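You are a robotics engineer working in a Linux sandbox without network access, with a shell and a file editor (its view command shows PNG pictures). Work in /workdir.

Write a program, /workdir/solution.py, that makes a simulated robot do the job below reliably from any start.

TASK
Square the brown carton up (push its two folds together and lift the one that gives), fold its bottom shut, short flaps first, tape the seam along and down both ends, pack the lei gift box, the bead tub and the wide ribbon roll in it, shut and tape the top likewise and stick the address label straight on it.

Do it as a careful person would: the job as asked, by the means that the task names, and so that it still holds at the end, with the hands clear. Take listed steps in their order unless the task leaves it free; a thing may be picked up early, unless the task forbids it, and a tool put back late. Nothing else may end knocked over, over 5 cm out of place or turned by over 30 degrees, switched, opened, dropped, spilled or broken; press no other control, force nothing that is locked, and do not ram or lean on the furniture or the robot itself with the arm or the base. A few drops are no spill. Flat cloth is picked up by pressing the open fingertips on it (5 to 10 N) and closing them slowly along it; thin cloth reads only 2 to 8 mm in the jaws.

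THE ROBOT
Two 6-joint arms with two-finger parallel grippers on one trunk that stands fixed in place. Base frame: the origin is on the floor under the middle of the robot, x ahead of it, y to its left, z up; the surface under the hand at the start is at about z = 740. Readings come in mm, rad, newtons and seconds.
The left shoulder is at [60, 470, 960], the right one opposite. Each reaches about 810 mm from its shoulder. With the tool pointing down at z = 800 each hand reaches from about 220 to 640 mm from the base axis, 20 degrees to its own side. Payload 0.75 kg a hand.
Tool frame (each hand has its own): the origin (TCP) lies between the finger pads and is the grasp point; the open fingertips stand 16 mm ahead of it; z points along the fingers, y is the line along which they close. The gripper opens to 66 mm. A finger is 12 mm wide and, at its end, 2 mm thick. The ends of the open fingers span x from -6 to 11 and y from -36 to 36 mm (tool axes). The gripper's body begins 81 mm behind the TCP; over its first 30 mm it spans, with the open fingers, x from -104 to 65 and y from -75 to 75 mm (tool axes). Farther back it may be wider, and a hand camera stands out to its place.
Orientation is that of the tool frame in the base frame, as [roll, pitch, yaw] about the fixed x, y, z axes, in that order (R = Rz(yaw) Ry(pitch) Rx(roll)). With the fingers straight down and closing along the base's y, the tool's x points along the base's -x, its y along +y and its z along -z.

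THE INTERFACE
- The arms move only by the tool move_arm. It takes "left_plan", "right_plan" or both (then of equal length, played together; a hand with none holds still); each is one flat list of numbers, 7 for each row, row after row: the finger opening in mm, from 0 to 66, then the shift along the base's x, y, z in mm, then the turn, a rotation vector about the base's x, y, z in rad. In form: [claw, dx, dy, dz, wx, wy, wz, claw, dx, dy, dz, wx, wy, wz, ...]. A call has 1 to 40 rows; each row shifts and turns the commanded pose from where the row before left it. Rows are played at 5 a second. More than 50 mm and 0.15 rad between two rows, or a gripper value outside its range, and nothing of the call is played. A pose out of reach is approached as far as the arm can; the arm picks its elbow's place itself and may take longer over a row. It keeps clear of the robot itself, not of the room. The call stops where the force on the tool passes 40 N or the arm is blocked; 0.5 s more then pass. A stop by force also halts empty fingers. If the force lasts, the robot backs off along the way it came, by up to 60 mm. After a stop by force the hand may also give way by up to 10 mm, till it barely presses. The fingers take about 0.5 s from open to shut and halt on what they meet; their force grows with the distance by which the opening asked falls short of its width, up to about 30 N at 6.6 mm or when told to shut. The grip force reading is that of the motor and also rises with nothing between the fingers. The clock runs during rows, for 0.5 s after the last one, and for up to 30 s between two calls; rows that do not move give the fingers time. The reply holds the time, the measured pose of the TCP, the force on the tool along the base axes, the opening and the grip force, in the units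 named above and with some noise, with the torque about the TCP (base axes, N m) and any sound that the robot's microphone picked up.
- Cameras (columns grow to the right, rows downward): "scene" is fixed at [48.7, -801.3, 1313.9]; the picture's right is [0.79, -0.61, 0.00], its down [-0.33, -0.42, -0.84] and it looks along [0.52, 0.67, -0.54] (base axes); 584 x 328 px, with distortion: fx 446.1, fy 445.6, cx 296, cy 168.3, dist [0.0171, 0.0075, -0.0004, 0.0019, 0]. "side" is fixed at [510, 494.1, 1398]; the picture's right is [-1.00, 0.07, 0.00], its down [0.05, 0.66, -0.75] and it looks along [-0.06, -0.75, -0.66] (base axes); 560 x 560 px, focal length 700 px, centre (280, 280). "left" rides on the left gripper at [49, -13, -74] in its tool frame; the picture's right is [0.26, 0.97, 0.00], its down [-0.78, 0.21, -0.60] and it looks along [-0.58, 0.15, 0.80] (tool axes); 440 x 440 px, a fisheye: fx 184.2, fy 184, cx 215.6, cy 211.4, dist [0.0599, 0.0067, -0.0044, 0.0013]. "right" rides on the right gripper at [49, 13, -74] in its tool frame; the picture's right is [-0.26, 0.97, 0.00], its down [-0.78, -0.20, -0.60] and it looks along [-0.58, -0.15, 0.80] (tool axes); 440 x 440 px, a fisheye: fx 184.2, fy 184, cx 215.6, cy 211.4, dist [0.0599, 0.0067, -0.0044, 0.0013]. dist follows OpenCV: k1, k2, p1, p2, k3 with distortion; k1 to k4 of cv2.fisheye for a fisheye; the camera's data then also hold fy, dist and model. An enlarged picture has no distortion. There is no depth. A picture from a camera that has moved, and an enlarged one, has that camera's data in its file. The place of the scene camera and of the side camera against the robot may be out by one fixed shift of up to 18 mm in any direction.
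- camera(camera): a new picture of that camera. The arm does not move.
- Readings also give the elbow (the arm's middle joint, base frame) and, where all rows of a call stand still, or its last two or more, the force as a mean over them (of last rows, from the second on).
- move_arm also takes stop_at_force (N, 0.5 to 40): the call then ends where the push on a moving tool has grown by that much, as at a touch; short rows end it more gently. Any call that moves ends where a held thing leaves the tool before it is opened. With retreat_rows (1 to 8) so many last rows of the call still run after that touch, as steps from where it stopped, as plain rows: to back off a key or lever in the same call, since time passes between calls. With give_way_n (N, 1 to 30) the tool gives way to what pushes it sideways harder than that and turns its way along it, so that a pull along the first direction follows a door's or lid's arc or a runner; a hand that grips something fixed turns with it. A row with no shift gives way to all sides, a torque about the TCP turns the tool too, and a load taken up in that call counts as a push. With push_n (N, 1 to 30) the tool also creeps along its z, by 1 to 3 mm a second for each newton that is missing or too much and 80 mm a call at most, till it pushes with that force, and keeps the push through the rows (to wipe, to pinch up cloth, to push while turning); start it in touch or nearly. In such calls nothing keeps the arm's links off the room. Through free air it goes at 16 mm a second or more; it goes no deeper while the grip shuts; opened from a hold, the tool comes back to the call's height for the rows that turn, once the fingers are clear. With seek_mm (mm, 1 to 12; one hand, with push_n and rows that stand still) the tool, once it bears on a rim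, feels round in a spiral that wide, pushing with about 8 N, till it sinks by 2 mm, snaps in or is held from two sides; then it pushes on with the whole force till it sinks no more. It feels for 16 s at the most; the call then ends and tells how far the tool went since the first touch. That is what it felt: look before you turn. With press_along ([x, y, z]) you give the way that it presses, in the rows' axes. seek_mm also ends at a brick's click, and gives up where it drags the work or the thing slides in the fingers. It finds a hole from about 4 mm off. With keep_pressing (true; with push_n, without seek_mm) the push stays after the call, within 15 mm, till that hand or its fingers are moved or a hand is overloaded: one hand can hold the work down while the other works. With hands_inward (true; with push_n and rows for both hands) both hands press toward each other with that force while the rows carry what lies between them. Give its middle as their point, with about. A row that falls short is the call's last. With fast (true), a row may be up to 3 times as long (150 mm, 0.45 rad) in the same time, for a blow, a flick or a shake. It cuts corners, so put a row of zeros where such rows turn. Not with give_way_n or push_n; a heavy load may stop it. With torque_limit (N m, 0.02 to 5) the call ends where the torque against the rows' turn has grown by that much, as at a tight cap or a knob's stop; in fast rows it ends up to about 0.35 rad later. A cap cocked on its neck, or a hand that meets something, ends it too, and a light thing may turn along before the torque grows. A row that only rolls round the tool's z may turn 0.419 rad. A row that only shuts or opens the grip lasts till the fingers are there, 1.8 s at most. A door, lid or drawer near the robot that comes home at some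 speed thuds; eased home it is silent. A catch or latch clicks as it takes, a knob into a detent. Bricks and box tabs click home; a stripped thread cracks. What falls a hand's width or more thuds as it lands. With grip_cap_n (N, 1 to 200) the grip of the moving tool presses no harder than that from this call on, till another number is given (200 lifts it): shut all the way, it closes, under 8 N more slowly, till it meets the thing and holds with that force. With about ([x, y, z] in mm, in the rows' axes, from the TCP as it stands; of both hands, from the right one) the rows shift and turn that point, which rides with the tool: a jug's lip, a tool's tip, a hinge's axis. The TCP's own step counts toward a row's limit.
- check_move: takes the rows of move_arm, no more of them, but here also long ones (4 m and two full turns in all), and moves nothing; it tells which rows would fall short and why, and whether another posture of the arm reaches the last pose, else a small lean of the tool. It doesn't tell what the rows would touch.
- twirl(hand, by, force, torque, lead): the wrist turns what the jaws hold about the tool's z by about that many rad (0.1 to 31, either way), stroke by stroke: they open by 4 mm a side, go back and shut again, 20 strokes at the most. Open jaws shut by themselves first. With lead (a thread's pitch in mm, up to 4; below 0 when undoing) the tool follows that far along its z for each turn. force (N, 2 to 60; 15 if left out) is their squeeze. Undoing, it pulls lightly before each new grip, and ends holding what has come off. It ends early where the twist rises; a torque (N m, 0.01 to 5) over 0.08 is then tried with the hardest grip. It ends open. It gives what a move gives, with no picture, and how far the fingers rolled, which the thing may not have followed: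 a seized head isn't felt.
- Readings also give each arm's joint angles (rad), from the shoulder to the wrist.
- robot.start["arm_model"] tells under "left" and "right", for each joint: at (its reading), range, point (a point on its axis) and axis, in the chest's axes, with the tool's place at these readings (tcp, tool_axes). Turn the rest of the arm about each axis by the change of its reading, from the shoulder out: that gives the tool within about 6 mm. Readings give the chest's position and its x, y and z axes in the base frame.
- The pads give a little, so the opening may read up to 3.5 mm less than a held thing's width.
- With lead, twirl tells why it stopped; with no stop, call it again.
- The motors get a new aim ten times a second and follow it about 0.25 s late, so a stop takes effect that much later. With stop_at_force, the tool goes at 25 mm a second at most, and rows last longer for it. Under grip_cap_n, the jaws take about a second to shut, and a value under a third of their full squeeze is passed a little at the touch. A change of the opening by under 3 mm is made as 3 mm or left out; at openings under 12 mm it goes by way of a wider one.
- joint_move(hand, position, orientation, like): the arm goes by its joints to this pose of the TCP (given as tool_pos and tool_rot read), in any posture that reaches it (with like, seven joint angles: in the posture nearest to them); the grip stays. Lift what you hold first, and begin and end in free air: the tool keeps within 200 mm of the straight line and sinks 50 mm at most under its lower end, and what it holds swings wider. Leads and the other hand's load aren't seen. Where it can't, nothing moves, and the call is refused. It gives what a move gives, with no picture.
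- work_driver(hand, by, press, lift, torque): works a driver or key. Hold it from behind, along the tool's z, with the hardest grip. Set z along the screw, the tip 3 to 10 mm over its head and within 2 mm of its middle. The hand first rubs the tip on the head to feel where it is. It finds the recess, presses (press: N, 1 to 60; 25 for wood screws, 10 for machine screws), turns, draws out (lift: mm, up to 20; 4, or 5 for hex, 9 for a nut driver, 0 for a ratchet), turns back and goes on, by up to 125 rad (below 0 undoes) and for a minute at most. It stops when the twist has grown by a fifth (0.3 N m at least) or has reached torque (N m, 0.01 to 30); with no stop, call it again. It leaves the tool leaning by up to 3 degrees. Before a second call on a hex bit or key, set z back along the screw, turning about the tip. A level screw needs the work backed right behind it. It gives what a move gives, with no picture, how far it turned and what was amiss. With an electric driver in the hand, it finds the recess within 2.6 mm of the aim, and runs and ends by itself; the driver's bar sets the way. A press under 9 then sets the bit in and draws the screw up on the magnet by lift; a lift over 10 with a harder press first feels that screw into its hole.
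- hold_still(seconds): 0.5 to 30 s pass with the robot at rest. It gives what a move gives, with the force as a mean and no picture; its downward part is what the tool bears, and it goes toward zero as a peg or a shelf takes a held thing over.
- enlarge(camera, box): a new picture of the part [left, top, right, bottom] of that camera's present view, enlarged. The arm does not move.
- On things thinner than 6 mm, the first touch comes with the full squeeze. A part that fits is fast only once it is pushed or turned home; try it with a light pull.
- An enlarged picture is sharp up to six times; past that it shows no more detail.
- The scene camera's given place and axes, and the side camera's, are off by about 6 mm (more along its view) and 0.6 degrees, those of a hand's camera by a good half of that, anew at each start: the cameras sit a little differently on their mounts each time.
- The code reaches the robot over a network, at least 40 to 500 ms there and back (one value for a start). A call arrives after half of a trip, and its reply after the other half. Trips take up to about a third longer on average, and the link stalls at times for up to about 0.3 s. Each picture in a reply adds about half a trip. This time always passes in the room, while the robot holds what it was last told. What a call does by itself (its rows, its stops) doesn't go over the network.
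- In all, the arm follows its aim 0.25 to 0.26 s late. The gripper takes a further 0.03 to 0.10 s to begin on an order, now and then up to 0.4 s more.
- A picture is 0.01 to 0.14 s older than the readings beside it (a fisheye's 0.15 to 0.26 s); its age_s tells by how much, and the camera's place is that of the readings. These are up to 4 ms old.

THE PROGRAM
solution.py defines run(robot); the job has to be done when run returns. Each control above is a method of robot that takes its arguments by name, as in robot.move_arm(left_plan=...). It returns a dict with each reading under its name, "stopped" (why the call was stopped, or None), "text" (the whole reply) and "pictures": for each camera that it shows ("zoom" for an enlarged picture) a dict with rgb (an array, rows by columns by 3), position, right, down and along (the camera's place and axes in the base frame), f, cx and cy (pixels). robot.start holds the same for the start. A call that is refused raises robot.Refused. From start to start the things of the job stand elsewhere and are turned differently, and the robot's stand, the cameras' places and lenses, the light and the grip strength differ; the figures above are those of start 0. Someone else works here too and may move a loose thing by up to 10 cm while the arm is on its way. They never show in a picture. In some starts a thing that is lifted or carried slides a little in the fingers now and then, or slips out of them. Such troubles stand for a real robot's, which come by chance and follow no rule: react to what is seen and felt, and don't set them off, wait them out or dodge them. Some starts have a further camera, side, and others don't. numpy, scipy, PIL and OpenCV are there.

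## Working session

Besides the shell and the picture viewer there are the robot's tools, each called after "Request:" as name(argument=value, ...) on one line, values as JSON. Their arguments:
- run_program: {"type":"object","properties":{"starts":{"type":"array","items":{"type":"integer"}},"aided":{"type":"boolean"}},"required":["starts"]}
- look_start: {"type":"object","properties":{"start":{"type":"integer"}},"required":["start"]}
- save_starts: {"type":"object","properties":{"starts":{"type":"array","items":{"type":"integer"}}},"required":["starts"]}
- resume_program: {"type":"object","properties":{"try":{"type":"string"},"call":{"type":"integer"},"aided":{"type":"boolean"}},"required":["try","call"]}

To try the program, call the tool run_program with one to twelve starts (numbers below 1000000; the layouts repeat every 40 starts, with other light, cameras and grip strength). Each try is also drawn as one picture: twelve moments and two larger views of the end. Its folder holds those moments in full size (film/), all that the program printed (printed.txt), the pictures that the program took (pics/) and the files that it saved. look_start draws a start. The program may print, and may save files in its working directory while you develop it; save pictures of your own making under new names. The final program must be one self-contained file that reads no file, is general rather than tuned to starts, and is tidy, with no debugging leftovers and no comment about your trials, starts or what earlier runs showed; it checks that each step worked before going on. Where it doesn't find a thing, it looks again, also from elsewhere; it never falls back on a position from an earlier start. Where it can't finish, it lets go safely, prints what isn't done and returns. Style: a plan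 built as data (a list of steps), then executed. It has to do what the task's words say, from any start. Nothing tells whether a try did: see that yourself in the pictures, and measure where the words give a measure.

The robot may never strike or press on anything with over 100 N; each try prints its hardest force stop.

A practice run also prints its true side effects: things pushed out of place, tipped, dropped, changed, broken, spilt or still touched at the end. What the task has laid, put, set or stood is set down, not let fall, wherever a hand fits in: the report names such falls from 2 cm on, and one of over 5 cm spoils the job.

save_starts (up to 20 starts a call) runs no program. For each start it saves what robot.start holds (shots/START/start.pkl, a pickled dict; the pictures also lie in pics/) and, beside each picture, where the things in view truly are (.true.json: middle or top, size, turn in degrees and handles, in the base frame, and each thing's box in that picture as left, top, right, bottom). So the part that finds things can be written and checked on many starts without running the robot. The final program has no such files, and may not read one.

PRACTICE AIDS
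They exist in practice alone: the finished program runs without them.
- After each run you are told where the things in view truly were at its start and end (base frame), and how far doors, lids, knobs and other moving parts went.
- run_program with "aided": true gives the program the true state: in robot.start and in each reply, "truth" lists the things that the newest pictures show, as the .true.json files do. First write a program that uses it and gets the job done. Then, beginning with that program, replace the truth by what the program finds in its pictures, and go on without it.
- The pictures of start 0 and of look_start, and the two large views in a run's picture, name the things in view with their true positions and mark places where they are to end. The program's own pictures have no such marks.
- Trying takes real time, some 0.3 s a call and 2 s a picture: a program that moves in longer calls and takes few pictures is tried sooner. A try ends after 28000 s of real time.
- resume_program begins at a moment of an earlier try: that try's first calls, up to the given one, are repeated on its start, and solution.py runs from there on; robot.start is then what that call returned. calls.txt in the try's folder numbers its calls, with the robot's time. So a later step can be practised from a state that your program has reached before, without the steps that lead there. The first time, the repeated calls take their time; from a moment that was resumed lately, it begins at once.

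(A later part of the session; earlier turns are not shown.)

```bash
cd /workdir && cat src/c_room.py src/d_sight.py
```

```text
from b_arm import *
from contextlib import contextmanager, suppress
from functools import cache
from scipy.spatial.distance import cdist

# ---------------------------------------------------------------- keeping clear

# The hand as balls (x, y, z, radius) in the tool frame; a finger's y counts from its tip's inner face.
FINGER_BALLS = np.array([(x, y, z, r) for xs, y, z, r in [
    ((-1.5, 5.5), 1.2, 14.5, 1.5), ((-3, 6), 2.7, 8, 2.3), ((-5, 6), 4.5, 0, 3), ((-7, 6), 7.3, -10, 5),
    ((-8, 6), 10, -20, 7), ((-12, 12), 13, -35, 8.5), ((-17, 17), 16, -50, 10), ((-17, 17), 17, -68, 10)]
    for x in xs])
BODY_BALLS = np.array(
    [(x, y, -90, 12) for x in (-9, 9) for y in (-66, -46, 46, 66)]
    + [(x, y, -90, 12) for x in (-17, 17) for y in (-24, 0, 24)]
    + [(x, y, -117, 18) for x in (-28, -6) for y in (-12, 12)]
    + [(x, y, z, 13) for x in (-107, -76) for y in (-13, 13) for z in (-103, -126)]
    + [(50, 0, -85, 22), (-52, 0, -135, 15), (0, 0, -150, 30), (0, 0, -175, 30), (0, 0, -200, 32)], float)


def arm_balls(hand, q, width, cargo=np.zeros((0, 4)), grown=True):
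    """The whole arm as balls, each grown by the room that it is to keep: none at the fingertips."""
    tool, (shoulder, _, elbow, wrist, _, _), _ = chain(hand, q)
    fingers = FINGER_BALLS + (0, width / 2, 0, 0)
    balls = np.vstack([fingers, fingers * (1, -1, 1, 1), BODY_BALLS])
    balls[:, 3] += grown * np.minimum(0.11 * (16 - balls[:, 2]) - 4, 12)
    balls = np.vstack([balls, cargo])
    links = np.concatenate([np.linspace(wrist, elbow, 9)[1:], np.linspace(elbow, shoulder, 8)[1:4]])
    centres = np.concatenate([tool.p[..., None, :] + balls[:, :3] @ np.swapaxes(tool.R, -1, -2),
                              np.moveaxis(links, 0, -2)], -2)
    radii = np.r_[balls[:, 3], np.full(len(links), 46)]
    return np.concatenate([centres, np.broadcast_to(radii[:, None], centres[..., :1].shape)], -1)


@dataclass
class Block:
    """A box or an upright drum: the pose of its middle, and its size."""
    pose: Frame
    size: tuple
    round: bool = False

    def corners(self):
        return self.pose(grid((-1, 1), (-1, 1), (-1, 1)).T * self.size / 2)

    def distance(self, at):
        own = (at - self.pose.p) @ self.pose.R
        x, y, z = np.moveaxis(np.abs(own) - np.asarray(self.size) / 2, -1, 0)
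        if self.round:
            x, y = length(own[..., :2]) - self.size[0] / 2, -np.inf
        outside = np.sqrt(np.maximum(x, 0) ** 2 + np.maximum(y, 0) ** 2 + np.maximum(z, 0) ** 2)
        return outside + np.minimum(np.maximum(np.maximum(x, y), z), 0)


def distances(balls, blocks, others=None):
    """How far each ball is from the nearest block or other ball."""
    flat = balls.reshape(-1, 4)
    nearest = np.min([block.distance(flat[:, :3]) for block in blocks], 0, initial=np.inf)
    if others is not None:
        nearest = np.minimum(nearest, (cdist(flat[:, :3], others[:, :3]) - others[:, 3]).min(1) + 6)
    return (nearest - flat[:, 3]).reshape(balls.shape[:-1])


TABLE_Z = 740.0
PLATFORM = [Block(Frame((0, 0, 735)), (360, 1400, 200))] + [
    Block(Frame((60, y, 880)), (200, 180, 170)) for y in (470, -470)]

# ---------------------------------------------------------------- the carton

CARD, FLAP, SHUT = 3.2, 76.0, (90,) * 4
WALLS = [(220.0, 101.0), (150.0, 94.0)] * 2   # length and height, in turn round the carton


@dataclass
class Carton:
    """The carton about its middle: x along the long walls, z along the folds between the walls."""
    pose: Frame
    angle: float = 90.0              # between the first wall and the second
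    upper: tuple = (0, 0, 0, 0)      # how far each flap at the +z end is folded in
    lower: tuple = (0, 0, 0, 0)

    def wall(self, i):
        """The middle of a wall, with x along it and y into the carton."""
        turn = rot_z(180 * (i // 2) + self.angle * (i % 2))
        across = rot_z(180 * ((i + 1) // 2) + self.angle * ((i + 1) % 2))[:, 0] * WALLS[i - 1][0] / 2
        return self.pose @ Frame(-across - turn[:, 1] * CARD / 2, turn)

    def flap(self, i, angle=None, end=1):
        """The middle of a flap's crease, with z toward its free edge and y out of its inner face."""
        if angle is None:
            angle = (self.upper if end > 0 else self.lower)[i]
        return self.wall(i) @ Frame((0, 0, end * WALLS[i][1] / 2), rot_y(90 - 90 * end) @ rot_x(-angle))

    def blocks(self):
        blocks = [Block(self.wall(i), (length, CARD, height)) for i, (length, height) in enumerate(WALLS)]
        for end in (1, -1):
            blocks += [Block(self.flap(i, end=end) @ Frame((0, 0, FLAP / 2)), (length - 6, CARD, FLAP))
                       for i, (length, _) in enumerate(WALLS)]
        return blocks

    def opened(self, angle):
        """The same carton opened to another angle, with its first wall where it is."""
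        other = replace(self, angle=angle)
        return replace(other, pose=other.pose.shifted(self.wall(0).p - other.wall(0).p))

    def set_down(self, pose, height=0):
        """The same carton in another pose, raised or sunk till it stands so high above the table."""
        lowest = min(block.corners()[:, 2].min() for block in replace(self, pose=pose).blocks())
        return replace(self, pose=pose.shifted((TABLE_Z + height - lowest) * UP))

    def renamed(self):
        """The same carton, with its axes turned so that its ends change names."""
        swap = lambda flaps: tuple(flaps[i] for i in (2, 1, 0, 3))
        return Carton(self.pose @ Frame(R=rot_x(180)), 180 - self.angle, swap(self.lower), swap(self.upper))


# ---------------------------------------------------------------- the tape gun
# Its axes, as it lies: x from the handle to the nose, y the way that the tape trails, z up.

GUN_GRIP, GUN_ROLL, ROLLER = vec(-43, -17, -4), vec(35.5, 8.5, -1), vec(141.5, -50.5, -1)
ROLLER_RADIUS, GUN_WEIGHT, HANDLE_WIDTH = 12.0, 3.0, 21.8
GUN_HELD = placed(GUN_GRIP, vec(8, 0, 2), rot_y(-49) @ np.diag([1, -1, -1]))   # about how it hangs in the tool frame
GUN_BALLS = np.array([(x, -17, 0, 22) for x in (-140, -115, -90, -65)]
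                     + [(*(GUN_ROLL + rot_z(a)[:, 0] * 28), 34) for a in range(0, 360, 60)]
                     + [(x, y, -26, 12) for x in (-30, 0, 30, 60) for y in (-20, 15)]
                     + [(x, y - x / 2, -26, 12) for x in (80, 100, 120) for y in (14, 32)]
                     + [(*(ROLLER + (0, 0, z)), 5) for z in (-26, 22)])


# ---------------------------------------------------------------- choosing postures and ways

PARKED = {"left": Aim(Frame((370, 330, 1000), lean(-20, 0)), 66), "right": Aim(Frame((370, -470, 1000), lean(20, 0)), 66)}


class Room:
    """What stands round the arms, and the choice of postures and ways that keep clear of it."""

    ENOUGH = vec(25, 12, 12, 12)   # spare reach (mm), wrist bend and joint travel (degrees), room (mm)
    LEAST = -5                     # the smallest of these margins that will do
    strain, limit = 0, np.inf      # how awkward a plan is so far, and from where on it is given up

    def __init__(self, arms):
        self.arms = arms
        self.things = {"robot": PLATFORM, "table": [Block(Frame((600, 0, TABLE_Z - 20)), (800, 2000, 40))]}
        self.carton = None

    def blocks(self, carton=None, without=()):
        carton = carton or self.carton
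        things = dict(self.things, carton=carton.blocks() if carton else [])
        return [block for name, blocks in things.items() if name not in without for block in blocks]

    def balls(self, hand, aim=None):
        arm = self.arms[hand]
        aim = aim or arm.aim
        return arm_balls(hand, posture(hand, aim.pose, aim.flip)[0], max(aim.grip, arm.holds), arm.cargo)

    def strains(self, margins, enough=12):
        return (np.maximum(1 - margins / enough, 0) ** 2).sum(-1) + 99 * (margins.min(-1) < self.LEAST)

    def allow(self, margin, what):
        self.bear(self.strains(vec(margin)), what)

    def bear(self, strain, what):
        self.strain += strain
        if strain >= 99 or self.strain >= self.limit:
            raise Trouble(f"the {what} has no room")

    @contextmanager
    def trying(self):
        """Try a part of a plan that has alternatives."""
        before = self.strain
        try:
            yield
        except Trouble:
            self.strain = before

    def choose(self, hand, path, options, cost=0, beside=None, without=(), flips=(1, -1)):
        """Of the lists of aims path(*option), one for each column of options, the easiest to follow.

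        With beside, the other hand follows those aims meanwhile; if it is empty, that hand is left out.
        """
        arm, other = self.arms[hand], OTHER[hand]
        flip = np.repeat(flips, options.shape[1])
        cost = np.tile(np.broadcast_to(cost - np.min(cost), options.shape[1]), len(flips)) + 0.03 * (flip != arm.aim.flip)
        options, count = np.tile(options, len(flips)), len(flip)
        aims = path(*options)
        beside = [self.arms[other].aim] if beside is None else beside
        solved = [posture(hand, aim.pose.shifted(np.zeros((count, 3))), flip) for aim in aims]
        q, reach = np.array([q for q, _ in solved]), np.min([spare for _, spare in solved], 0) - 8
        low, high = JOINT_RANGE.T + arm.offset
        travel = np.degrees(np.minimum(q - low, high - q).min((0, 2))) - 7
        travel -= 99 * (np.abs(np.diff(q, axis=0)).max((0, 2), initial=0) > 2)
        margins = np.column_stack([reach, np.degrees(abs(q[..., 4]).min(0)) - 17, travel, np.full(count, 99)])

        @cache
        def around(i):
            others = self.balls(other, beside[min(i, len(beside) - 1)]) if beside else None
            return self.blocks(aims[i].carton, without), others

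        unseen, strains = np.ones(count, bool), lambda: self.strains(margins, self.ENOUGH) + cost
        spare = min(99, self.limit - self.strain)
        while unseen[best := strains().argmin()] and strains()[best] < (worst := strains()[~unseen].min(initial=spare)):
            some = np.flatnonzero(unseen)[np.argsort(strains()[unseen], kind="stable")[:64]]
            unseen[some] = False
            for i in np.arange(-1, len(aims) - 1) % len(aims):
                some = some[strains()[some] < worst]
                if len(some):
                    balls = arm_balls(hand, q[i, some], max(aims[i].grip, arm.holds), arm.cargo)
                    room = distances(balls, *around(i))
                    room = np.where((balls[..., 3] < 6) & (room > 0), 99, room).min(1)
                    margins[some, 3] = np.minimum(margins[some, 3], room)
        self.margins, self.chosen = margins[best], options[:, best]
        self.bear(strains()[best], f"{hand} arm")
        return [replace(aim, flip=flip[best]) for aim in path(*self.chosen)]

    def best_spot(self, plan, spots, cost, patience=45):
        """Of the columns of spots, one where plan(*spot) is easy for its cost: sought at random, and round the best."""
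        scaled = spots.T / (np.ptp(spots, axis=1) + 1)
        untried = list(np.argsort(cost.argsort().argsort() * np.random.default_rng(0).random(len(cost)) ** 2))
        best, idle = None, 0
        while untried and (best is None or idle < patience):
            i = untried.pop(0 if best is None or idle % 3 else length(scaled[untried] - scaled[best]).argmin())
            self.strain, idle = 0, idle + (cost[i] < self.limit)
            with suppress(Trouble):
                self.bear(cost[i], "carton")
                plan(*spots[:, i])
                best, idle, self.limit = i, 0, self.strain - 0.02
        self.limit = np.inf
        if best is None:
            raise Trouble("there is no free place on the table")
        return spots[:, best]

    def way(self, hand, aim, others):
        """Postures that lead to an aim through free air: straight, or else up, round and down again."""
        arm, blocks, random = self.arms[hand], self.blocks(), np.random.default_rng(0)
        start, end = arm.q, posture(hand, aim.pose, aim.flip)[0]

        def room(q):
            balls = arm_balls(hand, q, max(aim.grip, arm.holds), arm.cargo)
            balls[..., 3] = np.maximum(balls[..., 3], 10)
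            return balls[..., :3], distances(balls, blocks, others)

        def clear(q, slope):
            """Parts that begin or end close to something have to draw away from it steadily."""
            places, left = room(q)
            needed = [there - 2 + slope * length(places - place) for place, there in ends]
            return np.all(left >= np.minimum(10, np.minimum(*needed)))

        def detour(spread):
            rises = random.uniform(-50, 220, (2, 1)).clip(0, 700 * spread) * (UP + random.normal(0, 0.25, (2, 3)))
            up, down = (posture(hand, at.pose.shifted(rise), at.flip)[0] for at, rise in zip((arm.aim, aim), rises))
            between = up + random.random() * (down - up) + spread * random.normal((0, -0.7, 0, 0, 0, 0))
            low = np.min([np.maximum(JOINT_RANGE[:, 0] + 0.15, (-2, -2, 0.5, -3, -3, -3)), start, end], 0)
            high = np.max([JOINT_RANGE[:, 1] - 0.15, start, end], 0)
            corners = np.clip([start, up, between, down, end], low, high)
            return corners, np.r_[0, np.cumsum(np.abs(np.diff(corners, axis=0) * (2, 2, 2, 1, 1, 1)).max(1) + 1e-6)]

        ends = room(start), room(end)
        for slope, spread in grid((0.15, 0.03), (0, 0.1, 0.2, 0.2, 0.3, 0.3, 0.4, 0.4, 0.6, 0.6, 0.9)).T:
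            for corners, along in sorted((detour(spread) for _ in range(40 if spread else 1)), key=lambda d: d[1][-1]):
                at = lambda parts: np.column_stack([np.interp(parts * along[-1], along, c) for c in corners.T])
                if all(clear(at(np.linspace(0, 1, n)[1:-1]), slope) for n in (10, int(along[-1] / 0.035) + 3)):
                    steps = np.r_[0.3, 0.7, np.ones(int(along[-1] / 0.11)), 0.7, 0.3]
                    return at(np.cumsum(steps) / steps.sum())
        raise Trouble(f"the {hand} arm finds no free way")

    def travel(self, **aims):
        """Bring the hands to their aims, together where their ways lie apart."""
        ways, sweeps = {}, {}
        free = lambda hand: distances(self.balls(hand, aims[hand]), [], self.balls(OTHER[hand])).min()
        order = sorted(aims, key=free, reverse=True)
        if len(order) == 2 and free(order[0]) < 15:
            self.travel(**{order[1]: PARKED[order[1]]})
        for hand in order:
            arm, other = self.arms[hand], OTHER[hand]
            qs = self.way(hand, aims[hand], self.balls(other, aims[other] if other in ways else None))
            ways[hand] = [Aim(chain(hand, q)[0], aims[hand].grip, q=q) for q in qs]
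            sweeps[hand] = arm_balls(hand, np.vstack([arm.q, qs[::-2]]), 66, arm.cargo).reshape(-1, 4)
        straight = {hand: [i for i, aim in enumerate(way) if abs(aim.q[4]) < 0.22] for hand, way in ways.items()}
        apart = len(ways) == 1 or distances(sweeps["left"], [], sweeps["right"]).min() > 5
        if apart and not any(straight.values()):
            self.arms.move(**ways, speed=240, turn=42)
            return
        for hand, way in ways.items():
            done = 0
            for i in straight[hand] + [len(way)]:
                if i > done:
                    self.arms.move(**{hand: way[done:i]}, speed=240, turn=42)
                if i < len(way) and (i + 1 not in straight[hand] or i % 6 == 0):
                    self.arms.swing(hand, way[min(i + 1, len(way) - 1)])
                done = i + 1
from c_room import *
import cv2

# ---------------------------------------------------------------- the hand cameras


class View:
    """A hand camera's picture, with the posture that it was taken in."""

    def __init__(self, picture, arm):
        self.rgb, self.hand, self.joints = picture["rgb"], arm.hand, arm.joints
        self.focal, self.centre = vec(picture["f"], picture["fy"]), vec(picture["cx"], picture["cy"])
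        self.lens = np.r_[picture["dist"][::-1], 1]
        axes = Rotation.from_matrix(np.column_stack([picture[name] for name in ("right", "down", "along")]))
        self.mount = chain(arm.hand, arm.joints)[0].inverse() @ Frame(picture["position"], axes.as_matrix())
        self.place(arm)

    def place(self, arm):
        self.pose = chain(arm.hand, self.joints + arm.offset)[0] @ self.mount @ arm.camera_error

    def pixels(self, at):
        own = (at - self.pose.p) @ self.pose.R
        off = length(own[..., :2]) + 1e-9
        angle = np.minimum(np.arctan2(off, own[..., 2]), 2)
        return self.centre + self.focal * own[..., :2] * (angle * np.polyval(self.lens, angle ** 2) / off)[..., None]

    def rays(self, pixels):
        """The directions of pixels, in the camera's axes."""
        flat = (pixels - self.centre) / self.focal
        angle = off = length(flat)[..., None] + 1e-9
        for _ in range(10):
            angle = off / np.polyval(self.lens, angle ** 2)
        return np.concatenate([flat * np.sin(angle) / off, np.cos(angle)], -1)

    def sample(self, image, at):
        return cv2.remap(image, np.float32(self.pixels(at)), None, cv2.INTER_LINEAR)


def past_the_hand(views, hand):
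    """The pixels of a camera that its own open hand does not hide."""
    brightest = np.percentile([view.rgb[..., 1] for view in views if view.hand == hand], 85, axis=0)
    return cv2.erode(np.uint8(brightest > 0.55 * np.percentile(brightest, 90)), np.ones((9, 9)))


def matched_rays(views):
    """For every detail that two views share: the views' numbers, and its direction in each."""
    sift, features, matches = cv2.SIFT_create(700, contrastThreshold=0.015, enable_precise_upscale=True), [], []
    clear = {hand: past_the_hand(views, hand) for hand in HANDS}
    for i, view in enumerate(views):
        keys, looks = sift.detectAndCompute(cv2.cvtColor(view.rgb, cv2.COLOR_RGB2GRAY), clear[view.hand])
        if len(keys) < 8:
            continue
        rays, looks = view.rays(np.array([key.pt for key in keys])), np.sqrt(looks / looks.sum(1, keepdims=True))
        for j, other_rays, other_looks in features:
            unlike = 1 - looks @ other_looks.T
            nearest, (first, second) = unlike.argmin(1), np.partition(unlike, 1)[:, :2].T
            sure = (first < 0.64 * second) & (unlike.argmin(0)[nearest] == np.arange(len(nearest)))
            if sure.sum() >= 8:
                matches.append((np.full(sure.sum(), i), np.full(sure.sum(), j), rays[sure], other_rays[nearest[sure]]))
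        features.append((i, rays, looks))
    if len(matches) < len(views):
        raise Trouble("the cameras show too few details")
    return [np.concatenate(column) for column in zip(*matches)]


def calibrate(arms, views):
    """Find the joints' offsets and the cameras' seats with which the rays to shared details meet."""
    first, second, first_rays, second_rays = matched_rays(views)
    likely = np.r_[np.full(6, 0.05), 3, 3, 7, np.full(3, 0.006)]
    numbers = {hand: [i for i, view in enumerate(views) if view.hand == hand] for hand in HANDS}
    joints, mounts = np.array([view.joints for view in views]), [view.mount for view in views]

    def misses(guess):
        cameras = Frame([mount.p for mount in mounts], [mount.R for mount in mounts])
        for (hand, own), errors in zip(numbers.items(), guess.reshape(2, -1) * likely):
            arms[hand].offset, arms[hand].camera_error = errors[:6], Frame(errors[6:9], rot(errors[9:]))
            true = (chain(hand, joints[own] + errors[:6])[0] @ Frame(cameras.p[own], cameras.R[own])
                    @ arms[hand].camera_error)
            cameras.p[own], cameras.R[own] = true.p, true.R
        a, b = Frame(R=cameras.R[first]).way(first_rays), Frame(R=cameras.R[second]).way(second_rays)
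        between = unit(cameras.p[second] - cameras.p[first] + 1e-6)
        planes = np.cross(between, a), np.cross(between, b)
        return (planes[0] * b).sum(1) / (length(np.hstack(planes)) + 1e-6)

    guess, pair = np.zeros(24), first * len(views) + second
    for scale in np.r_[np.geomspace(0.05, 0.002, 14), 0.002, 0.002]:
        miss = misses(guess)
        slopes = np.array([(misses(guess + 0.01 * step) - miss) / 0.01 for step in np.eye(24)])
        weight = 1 / (1 + (miss / scale) ** 2) ** 2
        weight *= (np.bincount(pair, weight) / np.maximum(np.bincount(pair), 12))[pair] / scale ** 2
        guess -= np.linalg.solve((slopes * weight) @ slopes.T + np.eye(24), slopes @ (weight * miss) + guess)
    return np.sum(np.abs(misses(guess)) < 0.002)
```

```bash
cd /workdir && cat src/e_eyes.py src/g_plan.py
```

```text
from d_sight import *

# ---------------------------------------------------------------- finding things

LABEL = (114, 76)
# Hue (degrees) and depth of the colours, against the table's.
TINTS = {"brown": (-45, 0.12), "red": (-3, 0.24), "pink": (29, 0.12), "purple": (65, 0.16), "blue": (120, 0.08)}
FACES = np.array([[0, 1, 3, 2], [4, 5, 7, 6], [0, 1, 5, 4], [2, 3, 7, 6], [0, 2, 6, 4], [1, 3, 7, 5]])
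CELL = 4
TABLE_MAP = points(np.arange(140, 820, CELL)[:, None], np.arange(-900, 500, CELL), TABLE_Z)


def solid(size, middle=(0, 0, 0), round=False):
    return Block(Frame(middle), size, round)


def posed(pose, blocks):
    return [replace(block, pose=pose @ block.pose) for block in blocks]


@dataclass
class Shape:
    """A thing's colour, its middle's height over the table, the turns to try, and how well it has to fit."""
    colour: str
    height: float
    yaws: tuple
    good: float
    parts: list          # what has the colour
    blanks: list = ()    # what lies on or beside that without it
    bulk: list = ()      # what else the arms have to keep clear of

    def at(self, pose):
        return posed(pose, self.parts), posed(pose, self.blanks)


SHAPES = {
    "carton": Shape("brown", 6, range(-180, 0, 10), 0.8, [solid((372, 251, 8))]),
    "gift box": Shape("purple", 23, range(-180, 0, 10), 0.55, [solid((125, 52, 38))]),
    "bead tub": Shape("blue", 27, [0], 0.45, [solid((48, 48, 46), round=True)], [solid((39, 39, 1), 23 * UP, True)]),
    "ribbon roll": Shape("pink", 24, [0], 0.4, [solid((52, 52, 40), round=True)], [solid((52, 52, 1), 20 * UP, True)]),
    "label": Shape("dark", 75, range(0, 360, 10), 0.55, [solid((118, 120, 75), (26, 0, -37))], [solid((*LABEL, 1))],
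                   [solid((*LABEL, 1))]),
    "gun": Shape("red", 29, range(0, 360, 10), 0.7,
                 [solid((128, 19, 30), (-88.5, -17, 0)), solid((73, 73, 1), (35.5, 8.5, 26), True)], [],
                 [solid((108, 108, 56), GUN_ROLL, True), solid((64, 44, 56), ROLLER - (20, -10, 0))]),
    "table": Shape("table", 0, np.arange(-8, 8.5, 0.5), 0, [solid((16, 900, 0), (8, 0, 0))],
                   [solid((16, 900, 0), (-8, 0, 0))], [solid((800, 2000, 40), (400, 0, -20))]),
    "leaflet": Shape("paper", 0, range(-24, 25, 2), 0, [solid((24, 420, 0), (12, 0, 0))],
                     [solid((24, 420, 0), (-12, 0, 0))], [Block(Frame((70, 0, 130), rot_y(27)), (8, 440, 300))])}


def outlines(block):
    """A block's faces as rows of points, close enough together to follow the lens."""
    if block.round:
        rims = [block.pose((rot_z(np.arange(0, 360, 18))[..., 0] + z * UP) * block.size / 2) for z in (-1, 1)]
        return rims + list(np.stack(rims + [np.roll(rim, 1, 0) for rim in rims[::-1]], 1))
    corners = block.corners()[FACES]
    return np.linspace(corners, np.roll(corners, -1, 1), 6, endpoint=False, axis=2).reshape(6, -1, 3)


def silhouettes(views, parts, blanks=()):
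    faces = [(face, paint) for paint, blocks in ((1, parts), (0, blanks)) for b in blocks for face in outlines(b)]
    corners, ends = np.concatenate([face for face, _ in faces]), np.cumsum([len(face) for face, _ in faces])
    for view in views:
        mask, pixels = np.zeros(view.rgb.shape[:2], np.uint8), np.int32(view.pixels(corners) * 16)
        for (face, paint), end in zip(faces, ends):
            cv2.fillPoly(mask, [pixels[end - len(face):end]], paint, shift=4)
        yield mask


def climb(score, steps):
    """The values near zero with the best score, found by ever shorter steps."""
    best = np.zeros(len(steps))
    top, random = score(best), np.random.default_rng(0)
    for scale in (8, 4, 4, 2, 2, 1, 1, 0.5):
        ways = np.vstack([np.eye(len(steps)), unit(random.normal(size=(5, len(steps))))]) * steps * scale
        for step in np.stack([ways, -ways], 1).reshape(-1, len(steps)):
            while step.any() and (tried := score(best + step)) > top:
                best, top = best + step, tried
    return best


class Eyes:
    """Finds the things by laying their shapes over the hand cameras' pictures, and enters them in the room."""

    def __init__(self, arms, room):
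        self.arms, self.room = arms, room
        self.white, self.clear, self.poses = {}, {}, {}

    # ------------------------------------------------------------ pictures

    def snap(self, *hands):
        self.arms.rest(0.5)
        return [View(self.arms.robot.camera(camera=hand)["pictures"][hand], self.arms[hand]) for hand in hands]

    def look_at(self, at, distance, hands=HANDS, attempt=0):
        """Pictures of a place from above; each attempt takes them from another side."""
        def path(heading, tilt, roll, far):
            return [Aim(placed(points(49 - 0.2 * far, 0, far - 74), at, lean(heading, tilt, roll)), 66)]

        aims = {}
        for hand in hands:
            swing, tilt, roll, far = grid(range(-45, 46, 15), range(0, 51, 10), (-30, 0, 30), (0.9, 1, 1.15))
            cost = abs(swing - (0, 30, -30)[attempt % 3]) / 100 + abs(tilt - 30) / 60 + abs(roll) / 150 + abs(far - 1)
            options = np.array([bearing(at - SHOULDER[hand]) + swing, tilt, roll, far * distance])
            aims[hand] = self.room.choose(hand, path, options, cost, list(aims.values()))[0]
        self.room.travel(**aims)
        return self.snap(*hands)

    def look_round(self, seed):
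        """Pictures from many postures, all high above the table's near half."""
        room, views, random = self.room, [], np.random.default_rng(seed)
        room.things["unseen"] = [solid((820, 2000, 80), (600, 0, 780)), solid((400, 2000, 280), (790, 0, 870))]
        for flip in [1] * 7 + [-1] * 6 + [1] * 7:
            aims = {}
            with suppress(Trouble):
                for hand, side in zip(HANDS, (1, -1)):
                    options = random.uniform((280, 30, 870, -180, 0, -180), (520, 420, 1060, 180, 70, 180), (200, 6)).T
                    aims[hand] = room.choose(
                        hand, lambda x, y, z, *way: [Aim(Frame(points(x, side * y - 110, z), lean(*way)), 66)],
                        options, np.arange(200) / 1e4, list(aims.values()) or None, flips=[flip])[0]
                room.travel(**aims)
                views += self.snap(*HANDS)
        del room.things["unseen"]
        return views

    # ------------------------------------------------------------ colours and shapes

    def balance(self, views):
        """Learn how each camera shows the table, and what its hand hides."""
        table = points(*grid(range(320, 600, 15), range(-600, 300, 15)), TABLE_Z)[None]
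        for hand in HANDS:
            seen = np.concatenate([view.sample(view.rgb, table)[0] for view in views if view.hand == hand])
            low, high = seen.min(1), seen.max(1)
            self.white[hand] = np.median(seen[(low > 100) & (high < 250) & (low > 0.75 * high)], 0)
            self.clear[hand] = past_the_hand(views, hand)

    def tint(self, view):
        """Each pixel's colour as a complex number, which is zero for the table's, and its brightness."""
        red, green, blue = rgb = np.moveaxis(np.float32(view.rgb / self.white[view.hand]), -1, 0)
        return ((red - green) + 1j * (blue - green)) / (rgb.sum(0) + 0.05), rgb.max(0)

    def likeness(self, view, colour):
        """For each pixel: up to 1 where it shows a colour, down to -1 where not, 0 where that is unknown."""
        tint, light = self.tint(view)
        rosy, pale = np.clip(20 * (tint.real + tint.imag), -1, 1), (abs(tint) < 0.08) & (light > 0.5)
        if colour == "dark":
            like = ((0.72 - light) * 4 - 15 * np.maximum(abs(tint) - 0.06, 0)) * self.clear[view.hand]
        elif colour == "table":
            like = (light - 1 - 0.75 * rosy) * pale
        elif colour == "paper":
            like = np.where(view.rgb.min(-1) > 245, 0.4, rosy * pale)
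        elif colour == "any":
            like = (abs(tint) / 0.05 - 1) * (light > 0.5)
        else:
            hue, depth = TINTS[colour]
            tint = tint * np.exp(-1j * np.radians(hue)) / depth
            like = 2 * (tint.real - 2.5 * np.maximum(abs(tint.imag) - 0.12 * abs(tint), 0)) - 1
            like *= (light > 0.15) & ((light > 0.5) | (like > 0))
        return np.float32(np.clip(like, -1, 1))

    def mapped(self, views, colour, height):
        """How much each place on the table shows a colour."""
        seen = np.array([view.sample(self.likeness(view, colour), TABLE_MAP + height * UP) for view in views])
        return seen.clip(-(colour not in TINTS)).sum(0) / ((seen != 0).sum(0) + len(views) / 10)

    def search(self, views, name, near=0, within=np.inf):
        """The pose in which a shape best covers its colour on a map of the table."""
        shape, found = SHAPES[name], []
        seen = self.mapped(views, shape.colour, shape.height)
        reach = max(length(block.corners()).max() for block in shape.parts) // CELL * CELL
        cells = points(*np.meshgrid(*[np.arange(-reach, reach + 1, CELL)] * 2, indexing="ij"), 0)
        for yaw in shape.yaws:
            stencil = np.zeros(cells.shape[:2])
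            for weight, blocks in zip((1, -1), shape.at(Frame(R=rot_z(yaw)))):
                for block in blocks:
                    outside = block.distance(cells + (weight > 0) * block.pose.p * UP)
                    stencil += (weight - stencil) * np.clip(1 - outside / CELL, 0, 1)
            match = cv2.filter2D(seen, -1, stencil / abs(stencil).sum(), borderType=cv2.BORDER_CONSTANT)
            match -= length(TABLE_MAP - near) > within
            found.append((match.max(), TABLE_MAP.reshape(-1, 3)[match.argmax()], yaw))
        _, at, yaw = max(found, key=lambda entry: entry[0])
        return Frame(at + shape.height * UP, rot_z(yaw))

    def fit(self, views, colour, model, steps, doubt=np.inf):
        """The values with which model(*values) best covers a colour, and how well it does so (0 to 1)."""
        likes = [self.likeness(view, colour) for view in views]

        def score(values):
            masks = silhouettes(views, *model(*values))
            cover = sum(cv2.mean(like, mask)[0] * cv2.countNonZero(mask) for like, mask in zip(likes, masks))
            return cover - 20 * np.sum((values / doubt) ** 2)

        values, right, wrong = climb(score, steps), 0, 30
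        for like, mask in zip(likes, silhouettes(views, *model(*values))):
            beside = cv2.dilate(mask, np.ones((15, 15))) > mask
            right += np.sum(like[mask > 0] > 0)
            wrong += np.sum(like[mask > 0] < 0) + np.sum(like[beside] > 0)
        note("fit", views, model(*values), right / (right + wrong))
        return values, right / (right + wrong)

    # ------------------------------------------------------------ the things

    def put(self, name, pose):
        self.poses[name] = pose
        self.room.things[name] = posed(pose, [*SHAPES[name].parts, *SHAPES[name].bulk])

    def locate(self, views, name, guess):
        """Enter a thing where it is seen near a guess; tells whether it is."""
        shape = SHAPES[name]
        pose = lambda x, y, yaw: guess @ Frame((x, y, 0), rot_z(yaw))
        values, quality = self.fit(views, shape.colour, lambda *v: shape.at(pose(*v)), (1, 1, (len(shape.yaws) > 1) / 2))
        note("locate", name, pose(*values), quality)
        if quality > shape.good:
            self.put(name, pose(*values))
        return quality > shape.good

    def survey(self):
        views = []
        for attempt in range(3):
            views += self.look_round(attempt)
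            calibrate(self.arms, views)
            for arm in self.arms.arm.values():
                arm.rebase()
            if self.find_all(views):
                return
        raise Trouble("not all the things are to be seen")

    def find_all(self, views):
        for view in views:
            view.place(self.arms[view.hand])
        self.balance(views)
        for name in ("carton", "gun", "label", "gift box", "bead tub", "ribbon roll"):
            guess = self.search(views, name)
            apart = lambda view: length(view.pose.p - guess.p) + 2 * length(view.pixels(guess.p) - view.centre * (1, 0.6))
            if not self.locate(sorted(views, key=apart)[:6], name, guess):
                return False
        flat, gift, things = self.poses["carton"], self.poses["gift box"], self.room.things
        self.room.carton = Carton(flat, 2).set_down(flat @ Frame(R=rot_x(90)))
        self.put("table", self.search(views, "table", flat.p - (180, 0, 0), 130))
        self.put("leaflet", self.search(views, "leaflet", flat.p + (250, 0, 0), 170))
        toward_tub = np.sign(gift.inverse()(self.poses["bead tub"].p)[1])
        things["tray"] = posed(gift, [solid((196, 166, 12), (0, 40 * toward_tub, -17))])
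        known = np.min([block.distance(TABLE_MAP) for block in self.room.blocks(without=("table",))], 0) < 70
        others = (self.mapped(views, "any", 10) > 0.5) & ~known & (self.poses["table"].inverse()(TABLE_MAP)[..., 0] > 20)
        things["others"] = [solid((rows * CELL, columns * CELL, 100), TABLE_MAP[top + rows // 2, left + columns // 2])
                            for left, top, columns, rows, area in cv2.connectedComponentsWithStats(np.uint8(others))[2][1:]
                            if area > 60]
        return True

    def confirm(self, name, hand):
        """A thing's pose, seen from close by. If it is not about where it was, it is sought and the step begun anew."""
        old = self.poses[name]
        if self.locate(self.snap(hand), name, old) and length(self.poses[name].p - old.p) < 30:
            return self.poses[name]
        self.seek(name, hand)
        raise Trouble(f"the {name} was not where it had been")

    def seek(self, name, hand):
        old, views = self.poses[name], []
        for attempt in range(4):
            views += self.look_at(old.p, 260 + 30 * attempt, [hand], attempt)
            guess = self.search(views, name, old.p, 150 + 80 * attempt)
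            if attempt and self.locate(views, name, guess.shifted((old.p - guess.p) * UP)):
                return
        raise Trouble(f"the {name} is not to be seen")

    def see_carton(self, views):
        """The carton as some pictures show it, and how well it fits them."""
        old = self.room.carton
        lying = abs(old.pose.R[2, 2]) < 0.5

        def carton(x, y, yaw, angle, *flaps):
            new = replace(old, pose=Frame(old.pose.p + (x, y, 0), rot_z(yaw) @ old.pose.R),
                          upper=tuple(np.add(old.upper, flaps)))
            return new.opened(max(old.angle + angle, 2)) if lying else replace(new, angle=old.angle + angle)

        steps = [2, 2, 1, SHUT not in (old.upper, old.lower)] + [2 * (old.upper != SHUT and not lying)] * 4
        values, quality = self.fit(views, "brown", lambda *v: [carton(*v).blocks()], steps, [60] * 4 + [20] * 4)
        note("carton", carton(*values), quality)
        return carton(*values), quality

    def find_carton(self, hands=HANDS):
        views = []
        for attempt in range(3):
            views += self.look_at(self.room.carton.pose.p, 340, hands, attempt)
            carton, quality = self.see_carton(views)
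            if quality > SHAPES["carton"].good:
                self.room.carton = carton
                return
        raise Trouble("the carton does not look as it should")

    def gun_in_hand(self, old):
        """How the gun sits in the fingers now."""
        view, = self.snap("right")
        tool = view.pose @ (view.mount @ self.arms["right"].camera_error).inverse()
        pose = lambda *v: old @ placed(GUN_GRIP, GUN_GRIP + v[:3], rot(np.radians(v[3:])))
        values, quality = self.fit([view], "red", lambda *v: SHAPES["gun"].at(tool @ pose(*v)), np.full(6, 0.4), 3)
        note("gun", pose(*values), quality)
        if quality < SHAPES["gun"].good:
            raise Trouble("the gun is not in the hand")
        return pose(*values)
from f_job import *

# ---------------------------------------------------------------- the plan

TRIES = 4
PLAN = [
    ("find the things", Job.survey),
    ("make room beside the carton", Job.clear_gun),
    ("square the carton up", Job.square),
    ("stand it bottom up", Job.stand_on_end),
    ("fold the bottom's short flaps", Job.fold_short_flaps),
    ("fold the bottom's long flaps", Job.fold_long_flaps),
    ("tape the bottom", Job.tape),
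    ("turn the carton over", Job.turn_over),
    ("bend the far flap out of the way", Job.open_far_flap),
    ("pack the lei gift box", Job.pack, "gift box"),
    ("pack the ribbon roll", Job.pack, "ribbon roll"),
    ("pack the bead tub", Job.pack, "bead tub"),
    ("fold the top's short flaps", Job.fold_short_flaps),
    ("turn the far flap up again", Job.raise_far_flap),
    ("fold the top's long flaps", Job.fold_long_flaps),
    ("tape the top", Job.tape),
    ("stick the label on", Job.stick_label),
    ("put the tape gun back", Job.restore_gun),
    ("take the hands away", Job.park, *HANDS),
]


def attempt(job, name, action, *arguments):
    """Try a step till its checks pass; after a failure the hands let go and it begins with a new look."""
    failures = (Trouble, job.arms.robot.Refused)
    for _ in range(TRIES):
        try:
            action(job, *arguments)
            return True
        except failures as trouble:
            note("trouble", trouble)
            print(f"{name}: {trouble}")
            with suppress(*failures):
                job.recover()
    with suppress(*failures):
        job.park(*HANDS)
    return False


def run(robot):
    job = Job(robot)
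    for number, step in enumerate(PLAN):
        if not attempt(job, *step):
            print("Not done: " + "; ".join(name for name, *_ in PLAN[number:]))
            return
```

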